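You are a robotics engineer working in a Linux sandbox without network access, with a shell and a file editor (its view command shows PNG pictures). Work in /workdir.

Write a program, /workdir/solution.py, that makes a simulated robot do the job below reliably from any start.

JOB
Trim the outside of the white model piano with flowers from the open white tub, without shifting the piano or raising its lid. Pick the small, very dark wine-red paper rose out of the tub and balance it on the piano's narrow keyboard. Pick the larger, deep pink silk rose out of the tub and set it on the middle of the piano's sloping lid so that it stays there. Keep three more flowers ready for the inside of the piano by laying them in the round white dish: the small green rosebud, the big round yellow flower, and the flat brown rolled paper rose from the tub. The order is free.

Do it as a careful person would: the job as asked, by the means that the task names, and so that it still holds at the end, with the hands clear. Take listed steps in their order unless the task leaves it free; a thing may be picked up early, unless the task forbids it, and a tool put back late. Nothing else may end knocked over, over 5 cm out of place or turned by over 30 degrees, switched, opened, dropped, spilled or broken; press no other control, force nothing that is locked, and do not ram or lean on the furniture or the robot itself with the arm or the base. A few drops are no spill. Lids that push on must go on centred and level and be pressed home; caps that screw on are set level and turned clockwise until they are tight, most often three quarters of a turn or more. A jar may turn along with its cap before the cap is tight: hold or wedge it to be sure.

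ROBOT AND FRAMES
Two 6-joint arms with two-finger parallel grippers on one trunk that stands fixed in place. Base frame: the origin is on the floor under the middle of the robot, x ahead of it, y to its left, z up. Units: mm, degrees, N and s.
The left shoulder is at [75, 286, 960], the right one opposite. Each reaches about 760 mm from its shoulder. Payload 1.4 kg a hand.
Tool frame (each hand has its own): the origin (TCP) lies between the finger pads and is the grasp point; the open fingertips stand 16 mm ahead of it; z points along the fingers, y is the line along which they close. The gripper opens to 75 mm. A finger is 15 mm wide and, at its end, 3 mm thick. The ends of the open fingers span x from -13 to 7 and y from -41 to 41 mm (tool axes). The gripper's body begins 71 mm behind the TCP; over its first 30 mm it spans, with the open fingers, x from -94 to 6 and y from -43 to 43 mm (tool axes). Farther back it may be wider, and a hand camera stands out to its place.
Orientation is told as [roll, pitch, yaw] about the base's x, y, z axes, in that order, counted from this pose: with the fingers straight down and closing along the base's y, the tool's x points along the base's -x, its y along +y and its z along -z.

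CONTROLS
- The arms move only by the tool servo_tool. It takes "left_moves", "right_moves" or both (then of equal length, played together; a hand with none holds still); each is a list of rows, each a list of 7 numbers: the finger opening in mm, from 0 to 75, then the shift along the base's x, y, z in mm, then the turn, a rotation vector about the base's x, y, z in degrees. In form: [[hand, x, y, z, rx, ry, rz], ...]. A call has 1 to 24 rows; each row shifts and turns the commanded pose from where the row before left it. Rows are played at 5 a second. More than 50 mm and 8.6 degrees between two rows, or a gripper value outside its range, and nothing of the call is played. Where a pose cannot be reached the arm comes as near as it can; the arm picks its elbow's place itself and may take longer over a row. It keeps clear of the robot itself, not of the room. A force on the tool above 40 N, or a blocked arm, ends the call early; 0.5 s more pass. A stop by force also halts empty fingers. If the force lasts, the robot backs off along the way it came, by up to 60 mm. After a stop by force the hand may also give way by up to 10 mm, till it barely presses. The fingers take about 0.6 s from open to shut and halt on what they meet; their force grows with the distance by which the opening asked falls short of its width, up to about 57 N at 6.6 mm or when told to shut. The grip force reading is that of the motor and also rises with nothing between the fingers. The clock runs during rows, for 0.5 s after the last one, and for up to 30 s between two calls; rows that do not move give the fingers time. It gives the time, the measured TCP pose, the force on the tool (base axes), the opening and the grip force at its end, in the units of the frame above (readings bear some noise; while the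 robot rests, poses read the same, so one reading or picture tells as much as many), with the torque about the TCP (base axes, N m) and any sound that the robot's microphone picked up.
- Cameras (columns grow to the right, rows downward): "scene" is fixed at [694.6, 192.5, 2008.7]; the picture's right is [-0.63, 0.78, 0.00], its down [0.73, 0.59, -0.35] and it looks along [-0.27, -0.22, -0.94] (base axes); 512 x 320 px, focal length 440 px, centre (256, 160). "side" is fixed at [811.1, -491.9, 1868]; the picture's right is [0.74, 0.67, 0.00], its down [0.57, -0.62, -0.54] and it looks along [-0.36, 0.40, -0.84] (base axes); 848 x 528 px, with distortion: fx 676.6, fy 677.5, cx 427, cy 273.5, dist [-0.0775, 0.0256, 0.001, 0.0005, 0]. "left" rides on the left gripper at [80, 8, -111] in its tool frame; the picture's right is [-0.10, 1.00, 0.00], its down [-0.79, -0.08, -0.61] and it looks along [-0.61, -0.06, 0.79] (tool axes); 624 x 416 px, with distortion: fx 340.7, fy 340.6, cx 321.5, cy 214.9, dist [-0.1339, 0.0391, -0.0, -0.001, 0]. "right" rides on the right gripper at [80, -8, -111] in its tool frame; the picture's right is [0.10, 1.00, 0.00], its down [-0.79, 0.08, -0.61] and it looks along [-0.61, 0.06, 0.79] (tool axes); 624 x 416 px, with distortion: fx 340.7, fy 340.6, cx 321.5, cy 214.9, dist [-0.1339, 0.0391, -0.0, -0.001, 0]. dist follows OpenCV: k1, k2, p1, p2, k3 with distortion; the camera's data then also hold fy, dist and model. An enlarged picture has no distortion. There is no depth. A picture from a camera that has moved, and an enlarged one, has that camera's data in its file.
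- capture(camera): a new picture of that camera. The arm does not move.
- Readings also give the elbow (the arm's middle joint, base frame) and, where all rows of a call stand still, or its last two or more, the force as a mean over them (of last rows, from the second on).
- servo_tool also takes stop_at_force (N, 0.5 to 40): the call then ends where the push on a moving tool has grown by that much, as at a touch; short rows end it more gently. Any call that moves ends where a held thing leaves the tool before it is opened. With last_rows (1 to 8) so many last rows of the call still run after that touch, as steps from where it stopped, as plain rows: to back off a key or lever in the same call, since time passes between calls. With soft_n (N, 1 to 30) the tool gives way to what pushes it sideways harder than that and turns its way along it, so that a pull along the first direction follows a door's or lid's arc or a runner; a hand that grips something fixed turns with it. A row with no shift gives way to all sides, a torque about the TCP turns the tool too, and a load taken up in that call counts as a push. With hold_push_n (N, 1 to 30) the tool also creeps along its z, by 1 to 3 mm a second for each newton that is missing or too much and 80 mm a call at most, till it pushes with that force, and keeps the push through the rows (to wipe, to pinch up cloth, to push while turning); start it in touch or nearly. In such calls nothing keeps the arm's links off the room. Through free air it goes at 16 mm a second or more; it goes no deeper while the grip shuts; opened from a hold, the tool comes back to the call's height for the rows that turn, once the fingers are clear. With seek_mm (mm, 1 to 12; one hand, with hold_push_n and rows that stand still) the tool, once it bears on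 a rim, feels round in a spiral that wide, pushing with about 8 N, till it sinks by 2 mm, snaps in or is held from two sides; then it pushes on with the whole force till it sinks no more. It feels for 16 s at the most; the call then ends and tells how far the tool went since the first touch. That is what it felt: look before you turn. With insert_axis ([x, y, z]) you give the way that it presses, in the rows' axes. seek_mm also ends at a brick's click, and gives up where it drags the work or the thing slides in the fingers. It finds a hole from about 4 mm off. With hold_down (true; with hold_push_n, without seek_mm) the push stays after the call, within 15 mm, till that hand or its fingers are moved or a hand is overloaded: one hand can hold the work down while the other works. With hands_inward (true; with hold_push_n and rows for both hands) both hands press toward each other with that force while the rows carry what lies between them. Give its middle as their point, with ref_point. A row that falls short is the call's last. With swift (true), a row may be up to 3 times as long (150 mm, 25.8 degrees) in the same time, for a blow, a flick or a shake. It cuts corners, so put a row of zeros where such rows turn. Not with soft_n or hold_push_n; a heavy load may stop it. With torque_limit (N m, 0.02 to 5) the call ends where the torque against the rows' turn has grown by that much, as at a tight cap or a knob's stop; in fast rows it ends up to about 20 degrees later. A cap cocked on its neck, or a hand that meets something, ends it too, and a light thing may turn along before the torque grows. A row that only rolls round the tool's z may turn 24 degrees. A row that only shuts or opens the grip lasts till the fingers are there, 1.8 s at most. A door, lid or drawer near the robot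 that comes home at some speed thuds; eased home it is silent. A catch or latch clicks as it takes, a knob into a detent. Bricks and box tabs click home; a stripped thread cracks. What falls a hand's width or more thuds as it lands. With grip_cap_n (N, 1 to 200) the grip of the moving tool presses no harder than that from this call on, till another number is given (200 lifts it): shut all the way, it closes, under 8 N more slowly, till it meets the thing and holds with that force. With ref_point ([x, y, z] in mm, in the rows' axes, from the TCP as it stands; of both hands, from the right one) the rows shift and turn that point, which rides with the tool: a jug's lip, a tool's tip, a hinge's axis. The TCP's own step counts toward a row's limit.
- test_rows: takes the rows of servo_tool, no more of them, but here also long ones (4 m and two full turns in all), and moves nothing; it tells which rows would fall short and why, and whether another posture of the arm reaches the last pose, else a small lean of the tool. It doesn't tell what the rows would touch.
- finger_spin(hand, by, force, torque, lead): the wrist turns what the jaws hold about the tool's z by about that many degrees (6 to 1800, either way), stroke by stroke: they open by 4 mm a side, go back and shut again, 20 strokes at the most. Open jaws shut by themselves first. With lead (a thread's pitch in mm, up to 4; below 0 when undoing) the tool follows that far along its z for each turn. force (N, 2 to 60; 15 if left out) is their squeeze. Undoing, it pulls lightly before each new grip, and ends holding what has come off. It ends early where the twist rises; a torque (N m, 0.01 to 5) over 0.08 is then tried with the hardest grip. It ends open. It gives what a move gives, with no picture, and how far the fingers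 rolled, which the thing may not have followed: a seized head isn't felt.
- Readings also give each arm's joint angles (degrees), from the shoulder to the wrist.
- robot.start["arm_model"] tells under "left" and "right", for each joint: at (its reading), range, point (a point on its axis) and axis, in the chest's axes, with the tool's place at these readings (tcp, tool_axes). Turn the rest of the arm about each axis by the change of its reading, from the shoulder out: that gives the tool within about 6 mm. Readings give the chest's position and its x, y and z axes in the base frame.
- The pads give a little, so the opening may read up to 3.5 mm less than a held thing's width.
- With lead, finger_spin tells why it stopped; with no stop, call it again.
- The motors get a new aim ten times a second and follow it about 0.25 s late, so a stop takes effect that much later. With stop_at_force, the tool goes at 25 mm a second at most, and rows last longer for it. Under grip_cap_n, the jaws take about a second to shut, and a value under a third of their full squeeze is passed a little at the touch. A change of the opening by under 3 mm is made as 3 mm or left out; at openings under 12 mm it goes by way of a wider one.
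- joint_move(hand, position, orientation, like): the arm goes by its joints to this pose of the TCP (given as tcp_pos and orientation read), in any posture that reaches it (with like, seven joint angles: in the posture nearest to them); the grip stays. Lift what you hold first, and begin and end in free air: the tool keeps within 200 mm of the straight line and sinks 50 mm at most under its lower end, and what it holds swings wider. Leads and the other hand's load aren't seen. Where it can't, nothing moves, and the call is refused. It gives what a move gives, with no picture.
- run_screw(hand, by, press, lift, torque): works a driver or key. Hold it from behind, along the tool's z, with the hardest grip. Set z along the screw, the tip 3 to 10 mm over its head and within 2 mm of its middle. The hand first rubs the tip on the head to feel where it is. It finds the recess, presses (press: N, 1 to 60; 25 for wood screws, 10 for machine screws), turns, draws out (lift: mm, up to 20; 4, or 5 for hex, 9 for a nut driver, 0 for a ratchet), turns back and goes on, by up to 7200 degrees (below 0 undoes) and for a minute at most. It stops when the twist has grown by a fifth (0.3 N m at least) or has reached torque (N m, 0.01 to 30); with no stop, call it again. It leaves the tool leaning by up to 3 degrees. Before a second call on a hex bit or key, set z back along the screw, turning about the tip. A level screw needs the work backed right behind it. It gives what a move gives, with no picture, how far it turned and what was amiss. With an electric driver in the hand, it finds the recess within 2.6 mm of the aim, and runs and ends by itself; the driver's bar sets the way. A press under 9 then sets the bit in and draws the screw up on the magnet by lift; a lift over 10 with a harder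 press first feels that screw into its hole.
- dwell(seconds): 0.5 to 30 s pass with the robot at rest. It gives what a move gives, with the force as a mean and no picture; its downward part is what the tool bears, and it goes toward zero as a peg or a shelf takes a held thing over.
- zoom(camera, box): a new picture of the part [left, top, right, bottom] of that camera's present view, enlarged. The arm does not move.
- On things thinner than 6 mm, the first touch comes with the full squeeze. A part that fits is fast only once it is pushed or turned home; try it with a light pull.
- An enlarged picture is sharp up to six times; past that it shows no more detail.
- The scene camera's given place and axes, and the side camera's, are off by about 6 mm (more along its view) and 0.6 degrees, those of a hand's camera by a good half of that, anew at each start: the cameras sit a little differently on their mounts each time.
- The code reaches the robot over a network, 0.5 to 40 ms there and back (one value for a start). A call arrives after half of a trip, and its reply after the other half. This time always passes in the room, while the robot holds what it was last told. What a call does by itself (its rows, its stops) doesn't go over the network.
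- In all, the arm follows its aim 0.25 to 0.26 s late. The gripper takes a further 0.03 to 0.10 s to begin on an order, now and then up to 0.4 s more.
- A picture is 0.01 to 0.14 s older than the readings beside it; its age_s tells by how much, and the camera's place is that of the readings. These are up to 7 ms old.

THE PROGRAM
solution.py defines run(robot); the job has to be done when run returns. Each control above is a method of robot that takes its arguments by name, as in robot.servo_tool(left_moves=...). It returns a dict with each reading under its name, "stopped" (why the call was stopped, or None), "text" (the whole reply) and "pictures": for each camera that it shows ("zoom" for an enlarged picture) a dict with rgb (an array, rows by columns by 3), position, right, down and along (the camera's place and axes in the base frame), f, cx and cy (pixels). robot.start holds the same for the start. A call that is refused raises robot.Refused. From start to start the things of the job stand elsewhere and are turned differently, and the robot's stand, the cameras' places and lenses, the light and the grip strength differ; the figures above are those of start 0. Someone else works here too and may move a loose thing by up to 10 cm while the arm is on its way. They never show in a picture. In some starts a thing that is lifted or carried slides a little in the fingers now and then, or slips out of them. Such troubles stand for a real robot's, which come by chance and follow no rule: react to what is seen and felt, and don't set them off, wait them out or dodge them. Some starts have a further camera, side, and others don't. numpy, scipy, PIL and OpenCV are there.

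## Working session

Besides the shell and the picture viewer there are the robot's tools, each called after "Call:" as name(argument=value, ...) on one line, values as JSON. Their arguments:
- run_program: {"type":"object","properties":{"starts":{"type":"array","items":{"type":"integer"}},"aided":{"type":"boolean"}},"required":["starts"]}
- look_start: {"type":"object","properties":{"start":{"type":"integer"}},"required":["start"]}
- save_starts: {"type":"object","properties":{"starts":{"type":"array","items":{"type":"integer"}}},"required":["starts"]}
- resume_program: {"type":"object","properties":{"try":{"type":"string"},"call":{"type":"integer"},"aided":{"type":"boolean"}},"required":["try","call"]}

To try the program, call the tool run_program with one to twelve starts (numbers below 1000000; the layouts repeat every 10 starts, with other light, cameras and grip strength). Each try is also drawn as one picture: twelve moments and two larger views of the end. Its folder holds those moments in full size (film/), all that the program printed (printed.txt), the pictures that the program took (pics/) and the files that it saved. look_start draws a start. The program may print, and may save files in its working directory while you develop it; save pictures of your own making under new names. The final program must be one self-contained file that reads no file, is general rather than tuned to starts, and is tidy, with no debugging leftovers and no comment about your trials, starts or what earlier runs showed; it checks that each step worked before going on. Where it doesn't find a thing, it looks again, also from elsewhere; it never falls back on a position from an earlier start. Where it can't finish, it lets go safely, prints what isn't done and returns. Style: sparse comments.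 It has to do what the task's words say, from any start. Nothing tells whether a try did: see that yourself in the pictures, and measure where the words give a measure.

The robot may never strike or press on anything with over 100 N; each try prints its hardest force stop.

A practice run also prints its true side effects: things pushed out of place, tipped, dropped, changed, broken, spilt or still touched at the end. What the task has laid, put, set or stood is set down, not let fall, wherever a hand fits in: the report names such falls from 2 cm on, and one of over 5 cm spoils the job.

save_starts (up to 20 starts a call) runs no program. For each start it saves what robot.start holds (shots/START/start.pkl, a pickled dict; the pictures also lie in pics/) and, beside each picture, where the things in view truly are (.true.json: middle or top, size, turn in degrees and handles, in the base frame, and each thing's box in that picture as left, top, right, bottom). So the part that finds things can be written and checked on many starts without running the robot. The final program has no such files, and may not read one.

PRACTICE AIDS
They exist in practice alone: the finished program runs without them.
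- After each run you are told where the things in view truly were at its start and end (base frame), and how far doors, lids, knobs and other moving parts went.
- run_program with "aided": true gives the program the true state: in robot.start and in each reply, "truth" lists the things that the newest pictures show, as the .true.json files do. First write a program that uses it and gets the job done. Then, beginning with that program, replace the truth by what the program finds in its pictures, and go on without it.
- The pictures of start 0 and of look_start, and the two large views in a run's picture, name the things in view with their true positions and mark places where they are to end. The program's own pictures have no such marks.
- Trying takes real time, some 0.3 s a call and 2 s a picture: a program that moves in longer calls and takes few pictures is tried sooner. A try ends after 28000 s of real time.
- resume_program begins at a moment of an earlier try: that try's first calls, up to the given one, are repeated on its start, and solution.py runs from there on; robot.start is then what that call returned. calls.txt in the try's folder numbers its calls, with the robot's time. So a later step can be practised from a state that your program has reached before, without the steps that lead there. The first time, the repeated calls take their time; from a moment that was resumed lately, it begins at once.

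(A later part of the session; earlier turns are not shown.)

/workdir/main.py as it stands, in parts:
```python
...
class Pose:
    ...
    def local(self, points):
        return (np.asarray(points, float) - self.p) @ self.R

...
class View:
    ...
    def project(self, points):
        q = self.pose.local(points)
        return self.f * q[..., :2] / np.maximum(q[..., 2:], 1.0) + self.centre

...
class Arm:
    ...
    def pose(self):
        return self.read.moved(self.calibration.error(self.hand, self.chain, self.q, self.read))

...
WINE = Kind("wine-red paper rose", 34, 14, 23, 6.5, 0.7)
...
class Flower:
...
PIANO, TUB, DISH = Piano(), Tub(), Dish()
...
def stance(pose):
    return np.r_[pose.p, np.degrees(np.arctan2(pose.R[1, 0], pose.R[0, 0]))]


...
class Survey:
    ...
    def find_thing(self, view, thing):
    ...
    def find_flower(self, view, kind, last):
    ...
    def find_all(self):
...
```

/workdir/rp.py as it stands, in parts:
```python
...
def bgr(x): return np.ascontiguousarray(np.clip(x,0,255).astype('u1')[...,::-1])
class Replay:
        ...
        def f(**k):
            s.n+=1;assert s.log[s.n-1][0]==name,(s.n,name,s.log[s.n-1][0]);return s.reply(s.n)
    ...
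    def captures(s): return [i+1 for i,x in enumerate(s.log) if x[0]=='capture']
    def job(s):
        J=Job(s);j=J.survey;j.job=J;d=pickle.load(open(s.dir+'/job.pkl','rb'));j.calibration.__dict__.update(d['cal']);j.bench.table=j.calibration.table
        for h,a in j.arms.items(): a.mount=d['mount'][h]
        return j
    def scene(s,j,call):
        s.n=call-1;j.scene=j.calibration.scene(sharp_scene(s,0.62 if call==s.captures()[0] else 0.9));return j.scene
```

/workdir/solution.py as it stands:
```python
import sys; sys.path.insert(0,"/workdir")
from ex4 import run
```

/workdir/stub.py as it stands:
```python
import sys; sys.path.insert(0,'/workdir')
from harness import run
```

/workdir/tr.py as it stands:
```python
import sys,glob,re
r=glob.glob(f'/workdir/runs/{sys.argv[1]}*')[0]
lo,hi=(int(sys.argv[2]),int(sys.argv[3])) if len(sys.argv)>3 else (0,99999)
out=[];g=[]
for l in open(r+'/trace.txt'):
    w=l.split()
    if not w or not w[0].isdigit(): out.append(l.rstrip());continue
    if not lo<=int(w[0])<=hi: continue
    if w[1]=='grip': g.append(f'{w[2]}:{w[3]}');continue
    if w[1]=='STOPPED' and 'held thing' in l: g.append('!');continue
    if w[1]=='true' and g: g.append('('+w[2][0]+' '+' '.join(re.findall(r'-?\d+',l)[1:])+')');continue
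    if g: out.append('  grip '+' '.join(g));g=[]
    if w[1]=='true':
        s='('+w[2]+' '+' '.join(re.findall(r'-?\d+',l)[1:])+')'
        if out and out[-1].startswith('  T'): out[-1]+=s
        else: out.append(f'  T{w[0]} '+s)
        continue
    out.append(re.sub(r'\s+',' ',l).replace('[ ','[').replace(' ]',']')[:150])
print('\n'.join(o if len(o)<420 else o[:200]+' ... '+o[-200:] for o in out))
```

Call:
resume_program(try="038_start0", call=298)

```text
start 0: the program ran to its end; ended at 464 s after 109 calls; force stops 0; side effects: spare flower broken; spare flower broken; picture: runs/047_start0/film.png
truly, at the start (base frame, mm): wine-red paper rose middle [584.0, -74.0, 775.0], turned -90.0 degrees; piano keyboard top [483.0, 47.0, 821.0], turned -60.0 degrees; pink silk rose middle [510.0, -100.0, 778.0], turned -90.0 degrees; piano lid top top [592.0, 135.0, 873.0], turned -60.0 degrees; green rosebud middle [377.0, 18.0, 773.0], turned -36.0 degrees; trinket dish middle [329.0, -153.0, 772.0], turned -173.0 degrees; yellow ranunculus middle [309.0, 85.0, 775.0], turned -179.0 degrees; rolled paper rose middle [584.0, -127.0, 771.0], turned -90.0 degrees; tall support block middle [520.0, 68.0, 853.0], turned -60.0 degrees; flower tub middle [530.0, -100.0, 789.0], turned -90.0 degrees; black tub lid middle [380.0, 260.0, 762.0], turned -90.0 degrees; piano lid middle [564.0, 113.0, 873.0], turned to 11.9 degrees (shut 12.0, open 96.0); model piano middle [570.0, 100.0, 808.0], turned -60.0 degrees; tall support block middle [625.0, 129.0, 853.0], turned -60.0 degrees
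truly, at the end (base frame, mm): wine-red paper rose middle [592.0, -68.0, 775.0], turned -90.0 degrees; piano keyboard top [483.0, 47.0, 821.0], turned -60.0 degrees; pink silk rose middle [582.0, 135.0, 887.0], turned -87.0 degrees; piano lid top top [592.0, 135.0, 873.0], turned -60.0 degrees; green rosebud middle [310.0, -145.0, 781.0], turned -107.0 degrees; trinket dish middle [329.0, -153.0, 772.0], turned -173.0 degrees; yellow ranunculus middle [346.0, -151.0, 783.0], turned 142.0 degrees; rolled paper rose middle [321.0, -175.0, 776.0], turned -24.0 degrees; flower tub middle [531.0, -98.0, 789.0], turned -91.0 degrees; model piano middle [570.0, 100.0, 808.0], turned -60.0 degrees; piano lid middle [564.0, 113.0, 873.0], turned to 11.9 degrees (shut 12.0, open 96.0); tall support block middle [625.0, 129.0, 853.0], turned -60.0 degrees; large wooden heart middle [759.0, 90.0, 761.0], turned -85.0 degrees; art brush middle [820.0, -56.0, 765.0], turned 0.0 degrees; art brush middle [820.0, -28.0, 765.0], turned 0.0 degrees; art brush middle [820.0, 0.0, 765.0], turned 0.0 degrees
truly, parts that move: piano lid turns from 12 (shut) to 96 (open) degrees: 11.9 at the start, 11.9 to 11.9 on the way, 11.9 at the end
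VARIANT [(o+6,o+3,o) for o in (26,25,24,23,22,21,22,20,22,19,22,18,22,17,22)]
 32>31.9/0.1 29>28.8/0.0 26>26.0/0.7!
 31>31.0/0.1 28>28.2/0.3 25>24.2/0.9!
 30>30.4/0.1 27>27.9/0.0 24>24.2/1.4!
 29>29.3/0.0 26>24.4/1.3! 23>22.9/2.1
 28>27.7/0.5 25>24.2/1.2 22>21.6/2.9!
 27>26.6/0.3 24>23.1/1.9 21>20.7/3.8!
 28>27.7/0.1 25>24.0/1.3! 22>21.6/3.3!
 26>25.7/0.1 23>22.9/1.1! 20>19.6/4.1!
 28>27.5/0.1 25>24.6/0.2! 22>21.1/2.5!
 25>25.3/0.7 22>21.8/0.1! 19>18.9/1.1!
 28>27.9/0.1 25>25.1/0.0 22>22.0/0.8!
 24>25.1/0.1 21>19.6/1.4! 18>17.8/0.6
 28>27.9/0.1 25>24.9/0.0 22>22.0/0.1
 23>22.0/0.1 20>18.9/0.1 17>16.1/1.0
 28>27.9/0.2 25>25.1/0.0 22>22.0/0.0
```

```bash
cd /workdir && cat > variants.txt <<'E'
[[x for o in oo for x in (o+5,o)] for oo in ((27,26,25,24),(24,24,24,24),(23.5,23.5,23,23),(25,25,25,25),(24,24,24,24))]
[[x for o in oo for x in (o+5,o)] for oo in ((26,25,24,23),(23,23,23,23),(22,22,22,22),(21,21,21,21),(20,20,19,19),(18,18,22,22))]
E
```

```text
(no output)
```

Call:
resume_program(try="038_start0", call=298)

```text
start 0: the program ran to its end; ended at 452 s after 83 calls; force stops 0; side effects: spare flower broken; spare flower broken; picture: runs/048_start0/film.png
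truly, at the start (base frame, mm): wine-red paper rose middle [584.0, -74.0, 775.0], turned -90.0 degrees; piano keyboard top [483.0, 47.0, 821.0], turned -60.0 degrees; pink silk rose middle [510.0, -100.0, 778.0], turned -90.0 degrees; piano lid top top [592.0, 135.0, 873.0], turned -60.0 degrees; green rosebud middle [377.0, 18.0, 773.0], turned -36.0 degrees; trinket dish middle [329.0, -153.0, 772.0], turned -173.0 degrees; yellow ranunculus middle [309.0, 85.0, 775.0], turned -179.0 degrees; rolled paper rose middle [584.0, -127.0, 771.0], turned -90.0 degrees; tall support block middle [520.0, 68.0, 853.0], turned -60.0 degrees; flower tub middle [530.0, -100.0, 789.0], turned -90.0 degrees; black tub lid middle [380.0, 260.0, 762.0], turned -90.0 degrees; piano lid middle [564.0, 113.0, 873.0], turned to 11.9 degrees (shut 12.0, open 96.0); model piano middle [570.0, 100.0, 808.0], turned -60.0 degrees; tall support block middle [625.0, 129.0, 853.0], turned -60.0 degrees
truly, at the end (base frame, mm): wine-red paper rose middle [588.0, -72.0, 775.0], turned -95.0 degrees; piano keyboard top [483.0, 47.0, 821.0], turned -60.0 degrees; pink silk rose middle [582.0, 135.0, 887.0], turned -87.0 degrees; piano lid top top [592.0, 135.0, 873.0], turned -60.0 degrees; green rosebud middle [310.0, -145.0, 781.0], turned -107.0 degrees; trinket dish middle [329.0, -153.0, 772.0], turned -173.0 degrees; yellow ranunculus middle [346.0, -151.0, 783.0], turned 142.0 degrees; rolled paper rose middle [321.0, -175.0, 776.0], turned -24.0 degrees; flower tub middle [531.0, -99.0, 789.0], turned -91.0 degrees; model piano middle [570.0, 100.0, 808.0], turned -60.0 degrees; piano lid middle [564.0, 113.0, 873.0], turned to 11.9 degrees (shut 12.0, open 96.0); tall support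 block middle [625.0, 129.0, 853.0], turned -60.0 degrees; large wooden heart middle [759.0, 90.0, 761.0], turned -85.0 degrees; art brush middle [820.0, -56.0, 765.0], turned 0.0 degrees; art brush middle [820.0, -28.0, 765.0], turned 0.0 degrees; art brush middle [820.0, 0.0, 765.0], turned 0.0 degrees
truly, parts that move: piano lid turns from 12 (shut) to 96 (open) degrees: 11.9 at the start, 11.9 to 11.9 on the way, 11.9 at the end
VARIANT [[x for o in oo for x in (o+5,o)] for oo in ((27,26,25,24),(24,24,24,24),(23.5,23.5,23,23),(25,25,25,25),(24,24,24,24))]
 32>31.9/0.1 27>27.1/0.2 31>31.0/0.0 26>26.2/0.4! 30>30.1/0.0 25>25.3/0.1! 29>29.3/0.1 24>23.3/2.1!
 29>29.5/0.0 24>23.3/0.3 29>29.3/0.0 24>25.1/0.0 29>29.0/0.1 24>24.2/0.3 29>29.3/0.0 24>23.3/1.2!
 28.5>28.4/0.1 23.5>23.3/0.4! 28.5>28.4/0.2 23.5>23.5/0.1! 28>27.5/0.0 23>21.6/1.2! 28>27.5/0.0 23>22.9/0.9!
 30>29.7/0.0 25>24.9/0.7 30>29.7/0.1 25>24.9/0.4 30>29.9/0.1 25>25.1/0.4 30>29.9/0.0 25>25.1/0.1
 29>29.0/0.1 24>24.2/0.9 29>29.3/0.1 24>25.1/0.1 29>29.0/0.0 24>24.2/0.4 29>29.0/0.1 24>23.3/0.6!
```

Call:
resume_program(try="038_start0", call=187)

```text
start 0: the program ran to its end; ended at 341 s after 121 calls; force stops 0; side effects: spare flower broken; picture: runs/049_start0/film.png
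truly, at the start (base frame, mm): wine-red paper rose middle [584.0, -74.0, 775.0], turned -90.0 degrees; piano keyboard top [483.0, 47.0, 821.0], turned -60.0 degrees; pink silk rose middle [510.0, -100.0, 778.0], turned -90.0 degrees; piano lid top top [592.0, 135.0, 873.0], turned -60.0 degrees; green rosebud middle [377.0, 18.0, 773.0], turned -36.0 degrees; trinket dish middle [329.0, -153.0, 772.0], turned -173.0 degrees; yellow ranunculus middle [309.0, 85.0, 775.0], turned -179.0 degrees; rolled paper rose middle [584.0, -127.0, 771.0], turned -90.0 degrees; tall support block middle [520.0, 68.0, 853.0], turned -60.0 degrees; flower tub middle [530.0, -100.0, 789.0], turned -90.0 degrees; black tub lid middle [380.0, 260.0, 762.0], turned -90.0 degrees; piano lid middle [564.0, 113.0, 873.0], turned to 11.9 degrees (shut 12.0, open 96.0); model piano middle [570.0, 100.0, 808.0], turned -60.0 degrees; tall support block middle [625.0, 129.0, 853.0], turned -60.0 degrees
truly, at the end (base frame, mm): wine-red paper rose middle [585.0, -73.0, 775.0], turned -90.0 degrees; piano keyboard top [483.0, 47.0, 821.0], turned -60.0 degrees; pink silk rose middle [582.0, 135.0, 887.0], turned -87.0 degrees; piano lid top top [592.0, 135.0, 873.0], turned -60.0 degrees; green rosebud middle [379.0, 20.0, 773.0], turned -31.0 degrees; trinket dish middle [329.0, -153.0, 772.0], turned -173.0 degrees; yellow ranunculus middle [309.0, 85.0, 775.0], turned -179.0 degrees; rolled paper rose middle [321.0, -175.0, 776.0], turned -24.0 degrees; flower tub middle [531.0, -99.0, 789.0], turned -91.0 degrees; model piano middle [570.0, 100.0, 808.0], turned -60.0 degrees; piano lid middle [564.0, 113.0, 873.0], turned to 11.9 degrees (shut 12.0, open 96.0); black tub lid middle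 [380.0, 260.0, 762.0], turned -90.0 degrees; tall support block middle [625.0, 129.0, 853.0], turned -60.0 degrees; wooden plaque middle [350.0, 600.0, 766.0], turned -90.0 degrees; wooden craft stick middle [350.0, 700.0, 761.0], turned -90.0 degrees; glass mixing mat middle [613.0, 318.0, 762.0], turned -90.0 degrees
truly, parts that move: piano lid turns from 12 (shut) to 96 (open) degrees: 11.9 at the start, 11.9 to 11.9 on the way, 11.9 at the end
VARIANT [[x for o in oo for x in (o+5,o)] for oo in ((26,25,24,23),(23,23,23,23),(22,22,22,22),(21,21,21,21),(20,20,19,19),(18,18,22,22))]
 31>30.6/0.1 26>25.5/0.0 30>29.7/0.0 25>24.6/0.2 29>28.6/0.1 24>23.8/0.6 28>27.7/0.0 23>22.9/0.7!
 28>27.9/0.1 23>23.1/0.8 28>27.9/0.0 23>23.1/0.7 28>28.2/0.1 23>23.1/0.6 28>28.2/0.1 23>23.1/0.7
 27>27.3/0.0 22>20.7/2.3! 27>26.6/0.0 22>22.0/1.2! 27>26.8/0.1 22>22.0/1.4! 27>27.1/0.0 22>20.7/2.4!
 26>25.7/0.0 21>21.1/1.8! 26>26.2/0.0 21>21.3/2.0! 26>26.4/0.1 21>20.5/3.0! 26>25.5/0.0 21>20.9/2.3!
 25>24.9/0.0 20>18.7/3.9! 25>24.6/0.0 20>20.2/2.3! 24>24.4/0.2 19>17.4/6.1! 24>24.4/0.0 19>17.6/5.5!
 23>23.1/0.9 18>17.2/6.4! 23>23.3/0.9 18>16.5/7.5! 27>26.6/0.0 22>21.8/1.6! 27>26.8/0.0 22>22.0/1.3!
```

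```bash
cd /workdir && cat sv.py mont.py && python sv.py 038_start0 127 133 154 298 && ls runs | tail -3; cat variants.txt
```

```text
import sys,glob,pickle
from mont import mont
def files(r):
    start,log=pickle.load(open(r+'/log.pkl','rb'))
    fs=sorted(f for f in glob.glob(r+'/pics/*.png') if not f.split('/')[-1].startswith('000'))
    fs.sort(key=lambda f:int(f.split('/')[-1].split('_')[0]))
    calls=[i+1 for i,(n,k,rep) in enumerate(log) if n in('zoom','capture')]
    return dict(zip(calls[::-1],fs[::-1]))
if __name__=='__main__':
    r=glob.glob(f'/workdir/runs/{sys.argv[1]}*')[0]
    F=files(r);ns=[min(F,key=lambda c:abs(c-int(n)+.1)) for n in sys.argv[2:]]
    mont([F[n] for n in ns],'/workdir/v/a.png',3 if len(ns)>4 else 2,.8 if len(ns)>4 else .9,labels=[str(n) for n in ns])
import cv2,sys,numpy as np
def mont(files,out,cols,scale=1.0,labels=None):
    ims=[cv2.imread(f) if isinstance(f,str) else f for f in files]
    ims=[cv2.resize(i,None,fx=scale,fy=scale,interpolation=cv2.INTER_AREA if scale<1 else cv2.INTER_CUBIC) for i in ims]
    h=max(i.shape[0] for i in ims);w=max(i.shape[1] for i in ims)
    rows=(len(ims)+cols-1)//cols
    M=np.zeros((rows*h,cols*w,3),np.uint8)
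    for k,i in enumerate(ims):
        r,c=divmod(k,cols)
        M[r*h:r*h+i.shape[0],c*w:c*w+i.shape[1]]=i
        lab=labels[k] if labels else (files[k][-28:] if isinstance(files[k],str) else str(k))
        cv2.putText(M,lab,(c*w+3,r*h+12),0,0.4,(0,255,255),1)
    cv2.imwrite(out,M)
if __name__=='__main__':
    mont(sys.argv[4:],sys.argv[1],int(sys.argv[2]),float(sys.argv[3]))
047_start0
048_start0
049_start0
```

View /workdir/v/a.png

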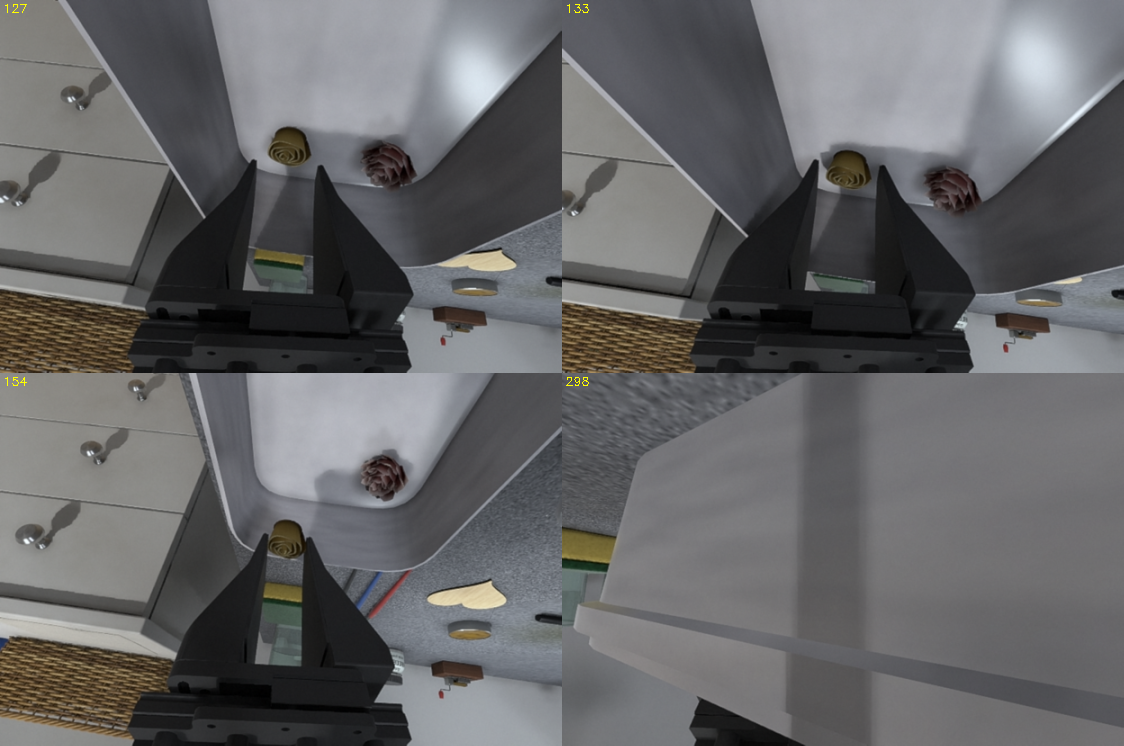

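```bash
cd /workdir && cat > ex4.py <<'E'
import sys; sys.path.insert(0,'/workdir')
import numpy as np
def variant():
    L=open('/workdir/variants.txt').read().strip().split('\n');open('/workdir/variants.txt','w').write('\n'.join(L[1:]));print('VARIANT',L[0]);return eval(L[0])
def run(robot):
    V=variant()
    def call(o,n=1,dz=0,**k):
        r=robot.servo_tool(right_moves=[[float(o),0,0,dz,0,0,0]]*n,**k)
        return r,(r.get('heard') or '')+('!' if r['stopped'] else '')
    s=''
    for cap,wide,dz in V:
        if dz: call(wide,dz=dz);s+=f'\ndz{dz}'
        r,h=call(0,6,grip_cap_n=cap);F=[]
        for _ in range(3): r,g=call(0);F.append(r['right_gripper_force']);h+=g
        s+=f" c{cap}>{r['right_opening']}/{np.mean(F[1:]):.1f}{h}"
        call(wide,grip_cap_n=200)
    print(s)
E
cat > variants.txt <<'E'
[(1,31,dz*(i==0)) for dz in (0,-1.5,3,1.5) for i in range(8)]+[(c,31,0) for c in (4,6,8,10,12,14,17,20,25)]
[(1,33,0)]*14
E
```

```text
(no output)
```

Call:
resume_program(try="038_start0", call=133)

```text
start 0: the program ran to its end; ended at 444 s after 208 calls; force stops 0; side effects: none; picture: runs/050_start0/film.png
truly, at the start (base frame, mm): wine-red paper rose middle [584.0, -74.0, 775.0], turned -90.0 degrees; piano keyboard top [483.0, 47.0, 821.0], turned -60.0 degrees; pink silk rose middle [510.0, -100.0, 778.0], turned -90.0 degrees; piano lid top top [592.0, 135.0, 873.0], turned -60.0 degrees; green rosebud middle [377.0, 18.0, 773.0], turned -36.0 degrees; trinket dish middle [329.0, -153.0, 772.0], turned -173.0 degrees; yellow ranunculus middle [309.0, 85.0, 775.0], turned -179.0 degrees; rolled paper rose middle [584.0, -127.0, 771.0], turned -90.0 degrees; tall support block middle [520.0, 68.0, 853.0],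 turned -60.0 degrees; flower tub middle [530.0, -100.0, 789.0], turned -90.0 degrees; black tub lid middle [380.0, 260.0, 762.0], turned -90.0 degrees; piano lid middle [564.0, 113.0, 873.0], turned to 11.9 degrees (shut 12.0, open 96.0); model piano middle [570.0, 100.0, 808.0], turned -60.0 degrees; tall support block middle [625.0, 129.0, 853.0], turned -60.0 degrees
truly, at the end (base frame, mm): wine-red paper rose middle [586.0, -74.0, 775.0], turned -90.0 degrees; piano keyboard top [483.0, 47.0, 821.0], turned -60.0 degrees; pink silk rose middle [582.0, 135.0, 887.0], turned -87.0 degrees; piano lid top top [592.0, 135.0, 873.0], turned -60.0 degrees; green rosebud middle [377.0, 18.0, 773.0], turned -36.0 degrees; trinket dish middle [329.0, -153.0, 772.0], turned -173.0 degrees; yellow ranunculus middle [309.0, 85.0, 775.0], turned -179.0 degrees; rolled paper rose middle [582.0, -123.0, 771.0], turned -89.0 degrees; flower tub middle [531.0, -100.0, 789.0], turned -91.0 degrees; model piano middle [570.0, 100.0, 808.0], turned -60.0 degrees; piano lid middle [564.0, 113.0, 873.0], turned to 11.9 degrees (shut 12.0, open 96.0); art brush middle [820.0, -56.0, 765.0], turned 0.0 degrees; tall support block middle [625.0, 129.0, 853.0], turned -60.0 degrees; sponge middle [850.0, -135.0, 776.0]; art brush middle [820.0, -28.0, 765.0], turned 0.0 degrees; art brush middle [820.0, 0.0, 765.0], turned 0.0 degrees
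truly, parts that move: piano lid turns from 12 (shut) to 96 (open) degrees: 11.9 at the start, 11.9 to 11.9 on the way, 11.9 at the end
VARIANT [(1,31,dz*(i==0)) for dz in (0,-1.5,3,1.5) for i in range(8)]+[(c,31,0) for c in (4,6,8,10,12,14,17,20,25)]
 c1>24.4/0.8 c1>23.5/5.7 c1>23.5/6.1 c1>24.0/3.0 c1>24.2/1.4 c1>24.2/0.8 c1>23.5/5.8 c1>24.0/2.5
dz-1.5 c1>24.2/1.4 c1>23.5/5.8 c1>24.0/2.5 c1>24.2/1.5 c1>24.2/0.5 c1>23.5/5.8 c1>23.5/6.1 c1>23.5/5.5
dz3 c1>23.5/5.7 c1>23.5/5.9 c1>23.5/5.8 c1>23.5/5.7 c1>23.5/5.6 c1>23.5/5.5 c1>23.5/5.2 c1>23.5/5.4
dz1.5 c1>23.5/6.2 c1>23.5/6.0 c1>23.5/5.8 c1>23.5/5.9 c1>23.5/5.7 c1>23.3/5.3 c1>23.3/5.5 c1>23.3/5.8 c4>23.3/6.6 c6>23.1/9.9 c8>23.1/10.3 c10>23.3/7.0 c12>23.1/14.8 c14>23.1/15.2 c17>22.9/14.6 c20>22.9/16.8 c25>22.7/21.2
```

Call:
resume_program(try="038_start0", call=298)

```text
start 0: the program ran to its end; ended at 449 s after 70 calls; force stops 0; side effects: spare flower broken; picture: runs/051_start0/film.png
truly, at the start (base frame, mm): wine-red paper rose middle [584.0, -74.0, 775.0], turned -90.0 degrees; piano keyboard top [483.0, 47.0, 821.0], turned -60.0 degrees; pink silk rose middle [510.0, -100.0, 778.0], turned -90.0 degrees; piano lid top top [592.0, 135.0, 873.0], turned -60.0 degrees; green rosebud middle [377.0, 18.0, 773.0], turned -36.0 degrees; trinket dish middle [329.0, -153.0, 772.0], turned -173.0 degrees; yellow ranunculus middle [309.0, 85.0, 775.0], turned -179.0 degrees; rolled paper rose middle [584.0, -127.0, 771.0], turned -90.0 degrees; tall support block middle [520.0, 68.0, 853.0], turned -60.0 degrees; flower tub middle [530.0, -100.0, 789.0], turned -90.0 degrees; black tub lid middle [380.0, 260.0, 762.0], turned -90.0 degrees; piano lid middle [564.0, 113.0, 873.0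], turned to 11.9 degrees (shut 12.0, open 96.0); model piano middle [570.0, 100.0, 808.0], turned -60.0 degrees; tall support block middle [625.0, 129.0, 853.0], turned -60.0 degrees
truly, at the end (base frame, mm): wine-red paper rose middle [590.0, -70.0, 775.0], turned -94.0 degrees; piano keyboard top [483.0, 47.0, 821.0], turned -60.0 degrees; pink silk rose middle [582.0, 135.0, 887.0], turned -87.0 degrees; piano lid top top [592.0, 135.0, 873.0], turned -60.0 degrees; green rosebud middle [310.0, -145.0, 781.0], turned -107.0 degrees; trinket dish middle [329.0, -153.0, 772.0], turned -173.0 degrees; yellow ranunculus middle [346.0, -151.0, 783.0], turned 142.0 degrees; rolled paper rose middle [321.0, -175.0, 776.0], turned -24.0 degrees; flower tub middle [531.0, -99.0, 789.0], turned -91.0 degrees; model piano middle [570.0, 100.0, 808.0], turned -60.0 degrees; piano lid middle [564.0, 113.0, 873.0], turned to 11.9 degrees (shut 12.0, open 96.0); tall support block middle [625.0, 129.0, 853.0], turned -60.0 degrees; large wooden heart middle [759.0, 90.0, 761.0], turned -85.0 degrees; art brush middle [820.0, -56.0, 765.0], turned 0.0 degrees; art brush middle [820.0, -28.0, 765.0], turned 0.0 degrees; art brush middle [820.0, 0.0, 765.0], turned 0.0 degrees
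truly, parts that move: piano lid turns from 12 (shut) to 96 (open) degrees: 11.9 at the start, 11.9 to 11.9 on the way, 11.9 at the end
VARIANT [(1,33,0)]*14
 c1>21.1/3.4 c1>21.3/3.0 c1>21.8/2.6 c1>21.1/3.1 c1>21.3/2.6 c1>22.9/1.9 c1>21.1/3.7 c1>21.6/2.7 c1>22.0/2.6 c1>21.8/2.9 c1>21.1/2.9 c1>21.6/2.6 c1>22.0/2.4 c1>21.3/3.2
```

```bash
cd /workdir && cat > variants.txt <<'E'
[(c,33,0) for c in (2,2,2,3,3,3,4,4,1,1)]
[(c,33,0) for c in (5,5,1,6,6,1,7,1,8,1,10,1)]
E
```

```text
(no output)
```

Call:
resume_program(try="038_start0", call=298)

```text
start 0: the program ran to its end; ended at 427 s after 50 calls; force stops 0; side effects: spare flower broken; picture: runs/052_start0/film.png
truly, at the start (base frame, mm): wine-red paper rose middle [584.0, -74.0, 775.0], turned -90.0 degrees; piano keyboard top [483.0, 47.0, 821.0], turned -60.0 degrees; pink silk rose middle [510.0, -100.0, 778.0], turned -90.0 degrees; piano lid top top [592.0, 135.0, 873.0], turned -60.0 degrees; green rosebud middle [377.0, 18.0, 773.0], turned -36.0 degrees; trinket dish middle [329.0, -153.0, 772.0], turned -173.0 degrees; yellow ranunculus middle [309.0, 85.0, 775.0], turned -179.0 degrees; rolled paper rose middle [584.0, -127.0, 771.0], turned -90.0 degrees; tall support block middle [520.0, 68.0, 853.0], turned -60.0 degrees; flower tub middle [530.0, -100.0, 789.0], turned -90.0 degrees; black tub lid middle [380.0, 260.0, 762.0], turned -90.0 degrees; piano lid middle [564.0, 113.0, 873.0], turned to 11.9 degrees (shut 12.0, open 96.0); model piano middle [570.0, 100.0, 808.0], turned -60.0 degrees; tall support block middle [625.0, 129.0, 853.0], turned -60.0 degrees
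truly, at the end (base frame, mm): wine-red paper rose middle [590.0, -71.0, 775.0], turned -95.0 degrees; piano keyboard top [483.0, 47.0, 821.0], turned -60.0 degrees; pink silk rose middle [582.0, 135.0, 887.0], turned -87.0 degrees; piano lid top top [592.0, 135.0, 873.0], turned -60.0 degrees; green rosebud middle [310.0, -145.0, 781.0], turned -107.0 degrees; trinket dish middle [329.0, -153.0, 772.0], turned -173.0 degrees; yellow ranunculus middle [346.0, -151.0, 783.0], turned 142.0 degrees; rolled paper rose middle [321.0, -175.0, 776.0], turned -24.0 degrees; flower tub middle [531.0, -99.0, 789.0], turned -91.0 degrees; model piano middle [570.0, 100.0, 808.0], turned -60.0 degrees; piano lid middle [564.0, 113.0, 873.0], turned to 11.9 degrees (shut 12.0, open 96.0); tall support block middle [625.0, 129.0, 853.0], turned -60.0 degrees; large wooden heart middle [759.0, 90.0, 761.0], turned -85.0 degrees; art brush middle [820.0, -56.0, 765.0], turned 0.0 degrees; art brush middle [820.0, -28.0, 765.0], turned 0.0 degrees; art brush middle [820.0, 0.0, 765.0], turned 0.0 degrees
truly, parts that move: piano lid turns from 12 (shut) to 96 (open) degrees: 11.9 at the start, 11.9 to 11.9 on the way, 11.9 at the end
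VARIANT [(c,33,0) for c in (2,2,2,3,3,3,4,4,1,1)]
 c2>22.4/2.3 c2>22.9/1.5 c2>23.1/1.9 c3>22.7/2.2 c3>22.2/2.0 c3>20.2/3.9 c4>19.6/4.6 c4>18.7/5.3 c1>24.0/0.9 c1>22.2/1.1
```

Call:
resume_program(try="038_start0", call=298)

```text
start 0: the program ran to its end; ended at 452 s after 60 calls; force stops 0; side effects: spare flower broken; spare flower broken; picture: runs/053_start0/film.png
truly, at the start (base frame, mm): wine-red paper rose middle [584.0, -74.0, 775.0], turned -90.0 degrees; piano keyboard top [483.0, 47.0, 821.0], turned -60.0 degrees; pink silk rose middle [510.0, -100.0, 778.0], turned -90.0 degrees; piano lid top top [592.0, 135.0, 873.0], turned -60.0 degrees; green rosebud middle [377.0, 18.0, 773.0], turned -36.0 degrees; trinket dish middle [329.0, -153.0, 772.0], turned -173.0 degrees; yellow ranunculus middle [309.0, 85.0, 775.0], turned -179.0 degrees; rolled paper rose middle [584.0, -127.0, 771.0], turned -90.0 degrees; tall support block middle [520.0, 68.0, 853.0], turned -60.0 degrees; flower tub middle [530.0, -100.0, 789.0], turned -90.0 degrees; black tub lid middle [380.0, 260.0, 762.0], turned -90.0 degrees; piano lid middle [564.0, 113.0, 873.0], turned to 11.9 degrees (shut 12.0, open 96.0); model piano middle [570.0, 100.0, 808.0], turned -60.0 degrees; tall support block middle [625.0, 129.0, 853.0], turned -60.0 degrees
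truly, at the end (base frame, mm): wine-red paper rose middle [580.0, -83.0, 768.0], turned -151.0 degrees; piano keyboard top [483.0, 47.0, 821.0], turned -60.0 degrees; pink silk rose middle [582.0, 135.0, 887.0], turned -87.0 degrees; piano lid top top [592.0, 135.0, 873.0], turned -60.0 degrees; green rosebud middle [310.0, -145.0, 781.0], turned -107.0 degrees; trinket dish middle [329.0, -153.0, 772.0], turned -173.0 degrees; yellow ranunculus middle [346.0, -151.0, 783.0], turned 142.0 degrees; rolled paper rose middle [321.0, -175.0, 776.0], turned -24.0 degrees; flower tub middle [530.0, -100.0, 789.0], turned -92.0 degrees; model piano middle [570.0, 100.0, 808.0], turned -60.0 degrees; piano lid middle [564.0, 113.0, 873.0], turned to 11.9 degrees (shut 12.0, open 96.0); tall support block middle [625.0, 129.0, 853.0], turned -60.0 degrees; large wooden heart middle [759.0, 90.0, 761.0], turned -85.0 degrees; art brush middle [820.0, -56.0, 765.0], turned 0.0 degrees; art brush middle [820.0, -28.0, 765.0], turned 0.0 degrees; art brush middle [820.0, 0.0, 765.0], turned 0.0 degrees
truly, parts that move: piano lid turns from 12 (shut) to 96 (open) degrees: 11.9 at the start, 11.9 to 11.9 on the way, 11.9 at the end
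VARIANT [(c,33,0) for c in (5,5,1,6,6,1,7,1,8,1,10,1)]
 c5>19.4/4.3 c5>13.9/5.5 c1>16.9/0.8 c6>6.4/44.2 c6>8.6/4.2 c1>6.4/40.8 c7>8.4/4.3 c1>6.4/6.2 c8>0.0/43.5 c1>0.0/10.7 c10>0.0/0.1 c1>0.0/10.8
```

```bash
cd /workdir && cp stub.py solution.py && python tr.py 038_start1 232 400 | cut -c1-170; python tr.py 038_start0 335 400 | cut -c1-170
```

```text
  T232 (yellow 286 -103 821 12 0)
233 @ yellow true-est [3.4 4.6 0.4] tilt 0 shift [0. 0. 0.] 0.75 drop 0.0 N 1.6 
233 check dish 0.74 1.0 [0.4 0.2 0.] 
  T234 (yellow 287 -103 798 12 0)
234 place 15 off [-0.1 0.4 0.4] 
239 @ yellow true-est [4.4 4.6 0.9] tilt 0 shift [0. 0. 0.] 0.75 drop 0.0 N 1.7 
  T240 (yellow 284 -105 786 12 2)(rolled 276 -134 776 -90 0)(yellow 288 -102 788 13 1)(yellow 289 -101 788 12 0)(yellow 288 -102 788 12 1)
243 place 5 off [0.5 1. 0.5] 
244 @ yellow true-est [4.5 4.6 0.9] tilt 1 shift [-0.3 0. -0.2] 0.73 drop -0.6 N 0.9 
  T245 (yellow 287 -103 784 12 1)
245 place 0.8 off [-0. 0.2 -0.1] 
  T246 (green 258 -108 781 -10 0)(dish 282 -110 772 -108 0)(yellow 289 -99 783 19 0)(rolled 283 -132 776 -82 0)
255 PLAN wine-red paper rose right (45, 0) 44 bite 6.5 7.8 7.4 [427.1 41.5 820.4] 
258 sighted [6. 1.9 0.7] 
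258 PRINT the wine-red paper rose is no longer where it was; looking again 
267 PLAN wine-red paper rose right (45, 0) 44 bite 6.5 7.8 7.4 [427.1 41.5 820.4] 
270 check tub 0.44 0.38 [-6.9 -2.8 0.] 
272 sighted None 
274 PRINT the wine-red paper rose is no longer where it was; looking again 
283 PLAN wine-red paper rose right (45, 0) 44 bite 6.5 7.8 7.4 [427.1 41.5 820.4] 
286 check tub 0.44 0.38 [-7.4 -2.5 0.] 
288 sighted None 
290 PRINT the wine-red paper rose is no longer where it was; looking again 
299 PLAN wine-red paper rose right (45, 0) 44 bite 6.5 7.8 7.4 [427.1 41.4 820.4] 
302 sighted [6.7 5.9 1.8] 
302 PRINT the wine-red paper rose is no longer where it was; looking again 
311 PLAN wine-red paper rose right (45, 0) 44 bite 6.5 7.8 7.4 [427.1 41.5 820.4] 
314 sighted [7. 6.6 2.] 
314 PRINT the wine-red paper rose is no longer where it was; looking again 
323 PLAN wine-red paper rose right (45, 0) 44 bite 6.5 7.8 7.4 [427.1 41.5 820.4] 
326 check tub 0.45 0.34 [-7.4 -3.1 0.] 
328 sighted [3.7 3.3 1.] 
328 pick 35.0 off [2. -0.3 1.6] 
331 pick 14 off [-0.3 -0.9 0.1] 
333 pick 0 off [-0.1 0.6 0.4] 
  T334 (wine 536 -75 775 -90 0)(tub 482 -101 789 -90 0)
  grip 32:0 (t 481 -101 789 -90 0) 31:0 (w 537 -76 775 -92 0) (t 481 -100 789 -90 0) 30:0 29:0 (w 537 -75 775 -92 1) (t 480 -100 789 -90 0) 28:0.2 (t 480 -99 789 -89 0) 2
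358 @ wine true-est [5.5 4. 1.1] tilt 2 held [2.7 0. 8.8] 24 
  T359 (wine 535 -76 923 -91 2)
360 @ wine true-est [2. 3.1 2.] tilt 2 shift [0. 0. 0.] 1.0 drop 0.0 N 0.8 
  grip ! (w 416 39 867 -111 7) (w 531 -78 809 -89 7) (w 531 -79 808 -89 7) (w 530 -79 808 -89 7)
371 @ wine true-est [1.8 3.3 2.4] tilt 7 shift [1.3 -0.5 0.9] 0.83 drop 1.6 N 0.3 
  T372 (wine 531 -79 789 -89 8)(wine 534 -77 791 -89 7)
373 place 15 off [0.3 -0.1 -0.1] 
374 @ wine true-est [2.5 2.8 0.6] tilt 7 shift [-0.6 -8.4 -0.2] 0.24 drop -0.6 N 0.9 
  T375 (wine 536 -77 783 -89 6)(wine 533 -78 777 -89 7)(wine 534 -78 781 -89 7)
378 place 5 off [0.3 -0.3 1.2] 
  T382 (wine 535 -78 781 -89 7)
383 @ wine true-est [3.3 2. 0.4] tilt 7 shift [8.2 -6.4 5.6] 0.25 drop 10.1 N 0.8 
  T384 (wine 533 -78 777 -89 7)
384 place 0.8 off [-0.7 -0.7 0.8] 
  T385 (wine 532 -77 775 -91 0)
386 PRINT the right arm was stopped in row 12 (right hand): the held thing left the tool; the commanded pose is now the measured one; looking again 
395 PRINT not in place: wine-red paper rose 
395 real 737 cpu 98 
  T335 (wine 481 44 834 -116 17)
346 PRINT the wine-red paper rose cannot be reached; looking again 
354 PRINT the wine-red paper rose cannot be reached; looking again 
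362 PRINT the wine-red paper rose cannot be reached; looking again 
370 PRINT the wine-red paper rose cannot be reached; looking again 
378 PRINT the wine-red paper rose cannot be reached; looking again 
386 PRINT not in place: wine-red paper rose 
386 real 982 cpu 298 
```

```bash
cd /workdir && python sv.py 038_start1 258 270 272 302 314 328 && cp v/a.png v/b.png && cat > t14.py <<'E'
from rp import *
r=Replay('038_start0');j=r.job();C=r.captures();print(C)
r.scene(j,C[0]);j.arms={};j.find_all()
print({k.name:f.middle for k,f in j.bench.flowers.items()})
P=j.bench.places[PIANO];print(stance(P))
v=r.scene(j,[c for c in C if c>335][0])
last=Flower(WINE,P([0,-15,72]),np.eye(2))
print(j.find_thing(v,PIANO),stance(j.bench.places[PIANO]),v.pose.p)
print(j.find_flower(v,WINE,last),j.bench.places[PIANO].local(j.bench.flowers[WINE].middle))
u=v.project(last.middle);im=bgr(v.rgb);w=v.project(j.bench.flowers[WINE].middle)
cv2.circle(im,tuple(np.int32(w)),2,(0,255,0),-1);cv2.circle(im,tuple(np.int32(u)),2,(255,0,0),-1)
x,y=np.int32(u);cv2.imwrite('v/a.png',cv2.resize(im[y-70:y+70,x-100:x+100],None,fx=4,fy=4,interpolation=cv2.INTER_CUBIC))
E
python t14.py
```

```text
[3, 111, 166, 220, 280, 339, 347, 355, 363, 371, 379]
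{'yellow flower': array([317.3,  84.9, 774.6]), 'pink silk rose': array([ 521.5, -101.3,  778.1]), 'wine-red paper rose': array([594.5, -74.5, 774.6]), 'green rosebud': array([387.3,  16.7, 773.1]), 'rolled paper rose': array([ 594.3, -130.7,  770.6])}
[503.7  53.5 760.1 -60.1]
True [503.5  53.8 760.1 -60.5] [ 702.6  193.1 2004.5]
True [  1.5 -19.2  72.5]
```

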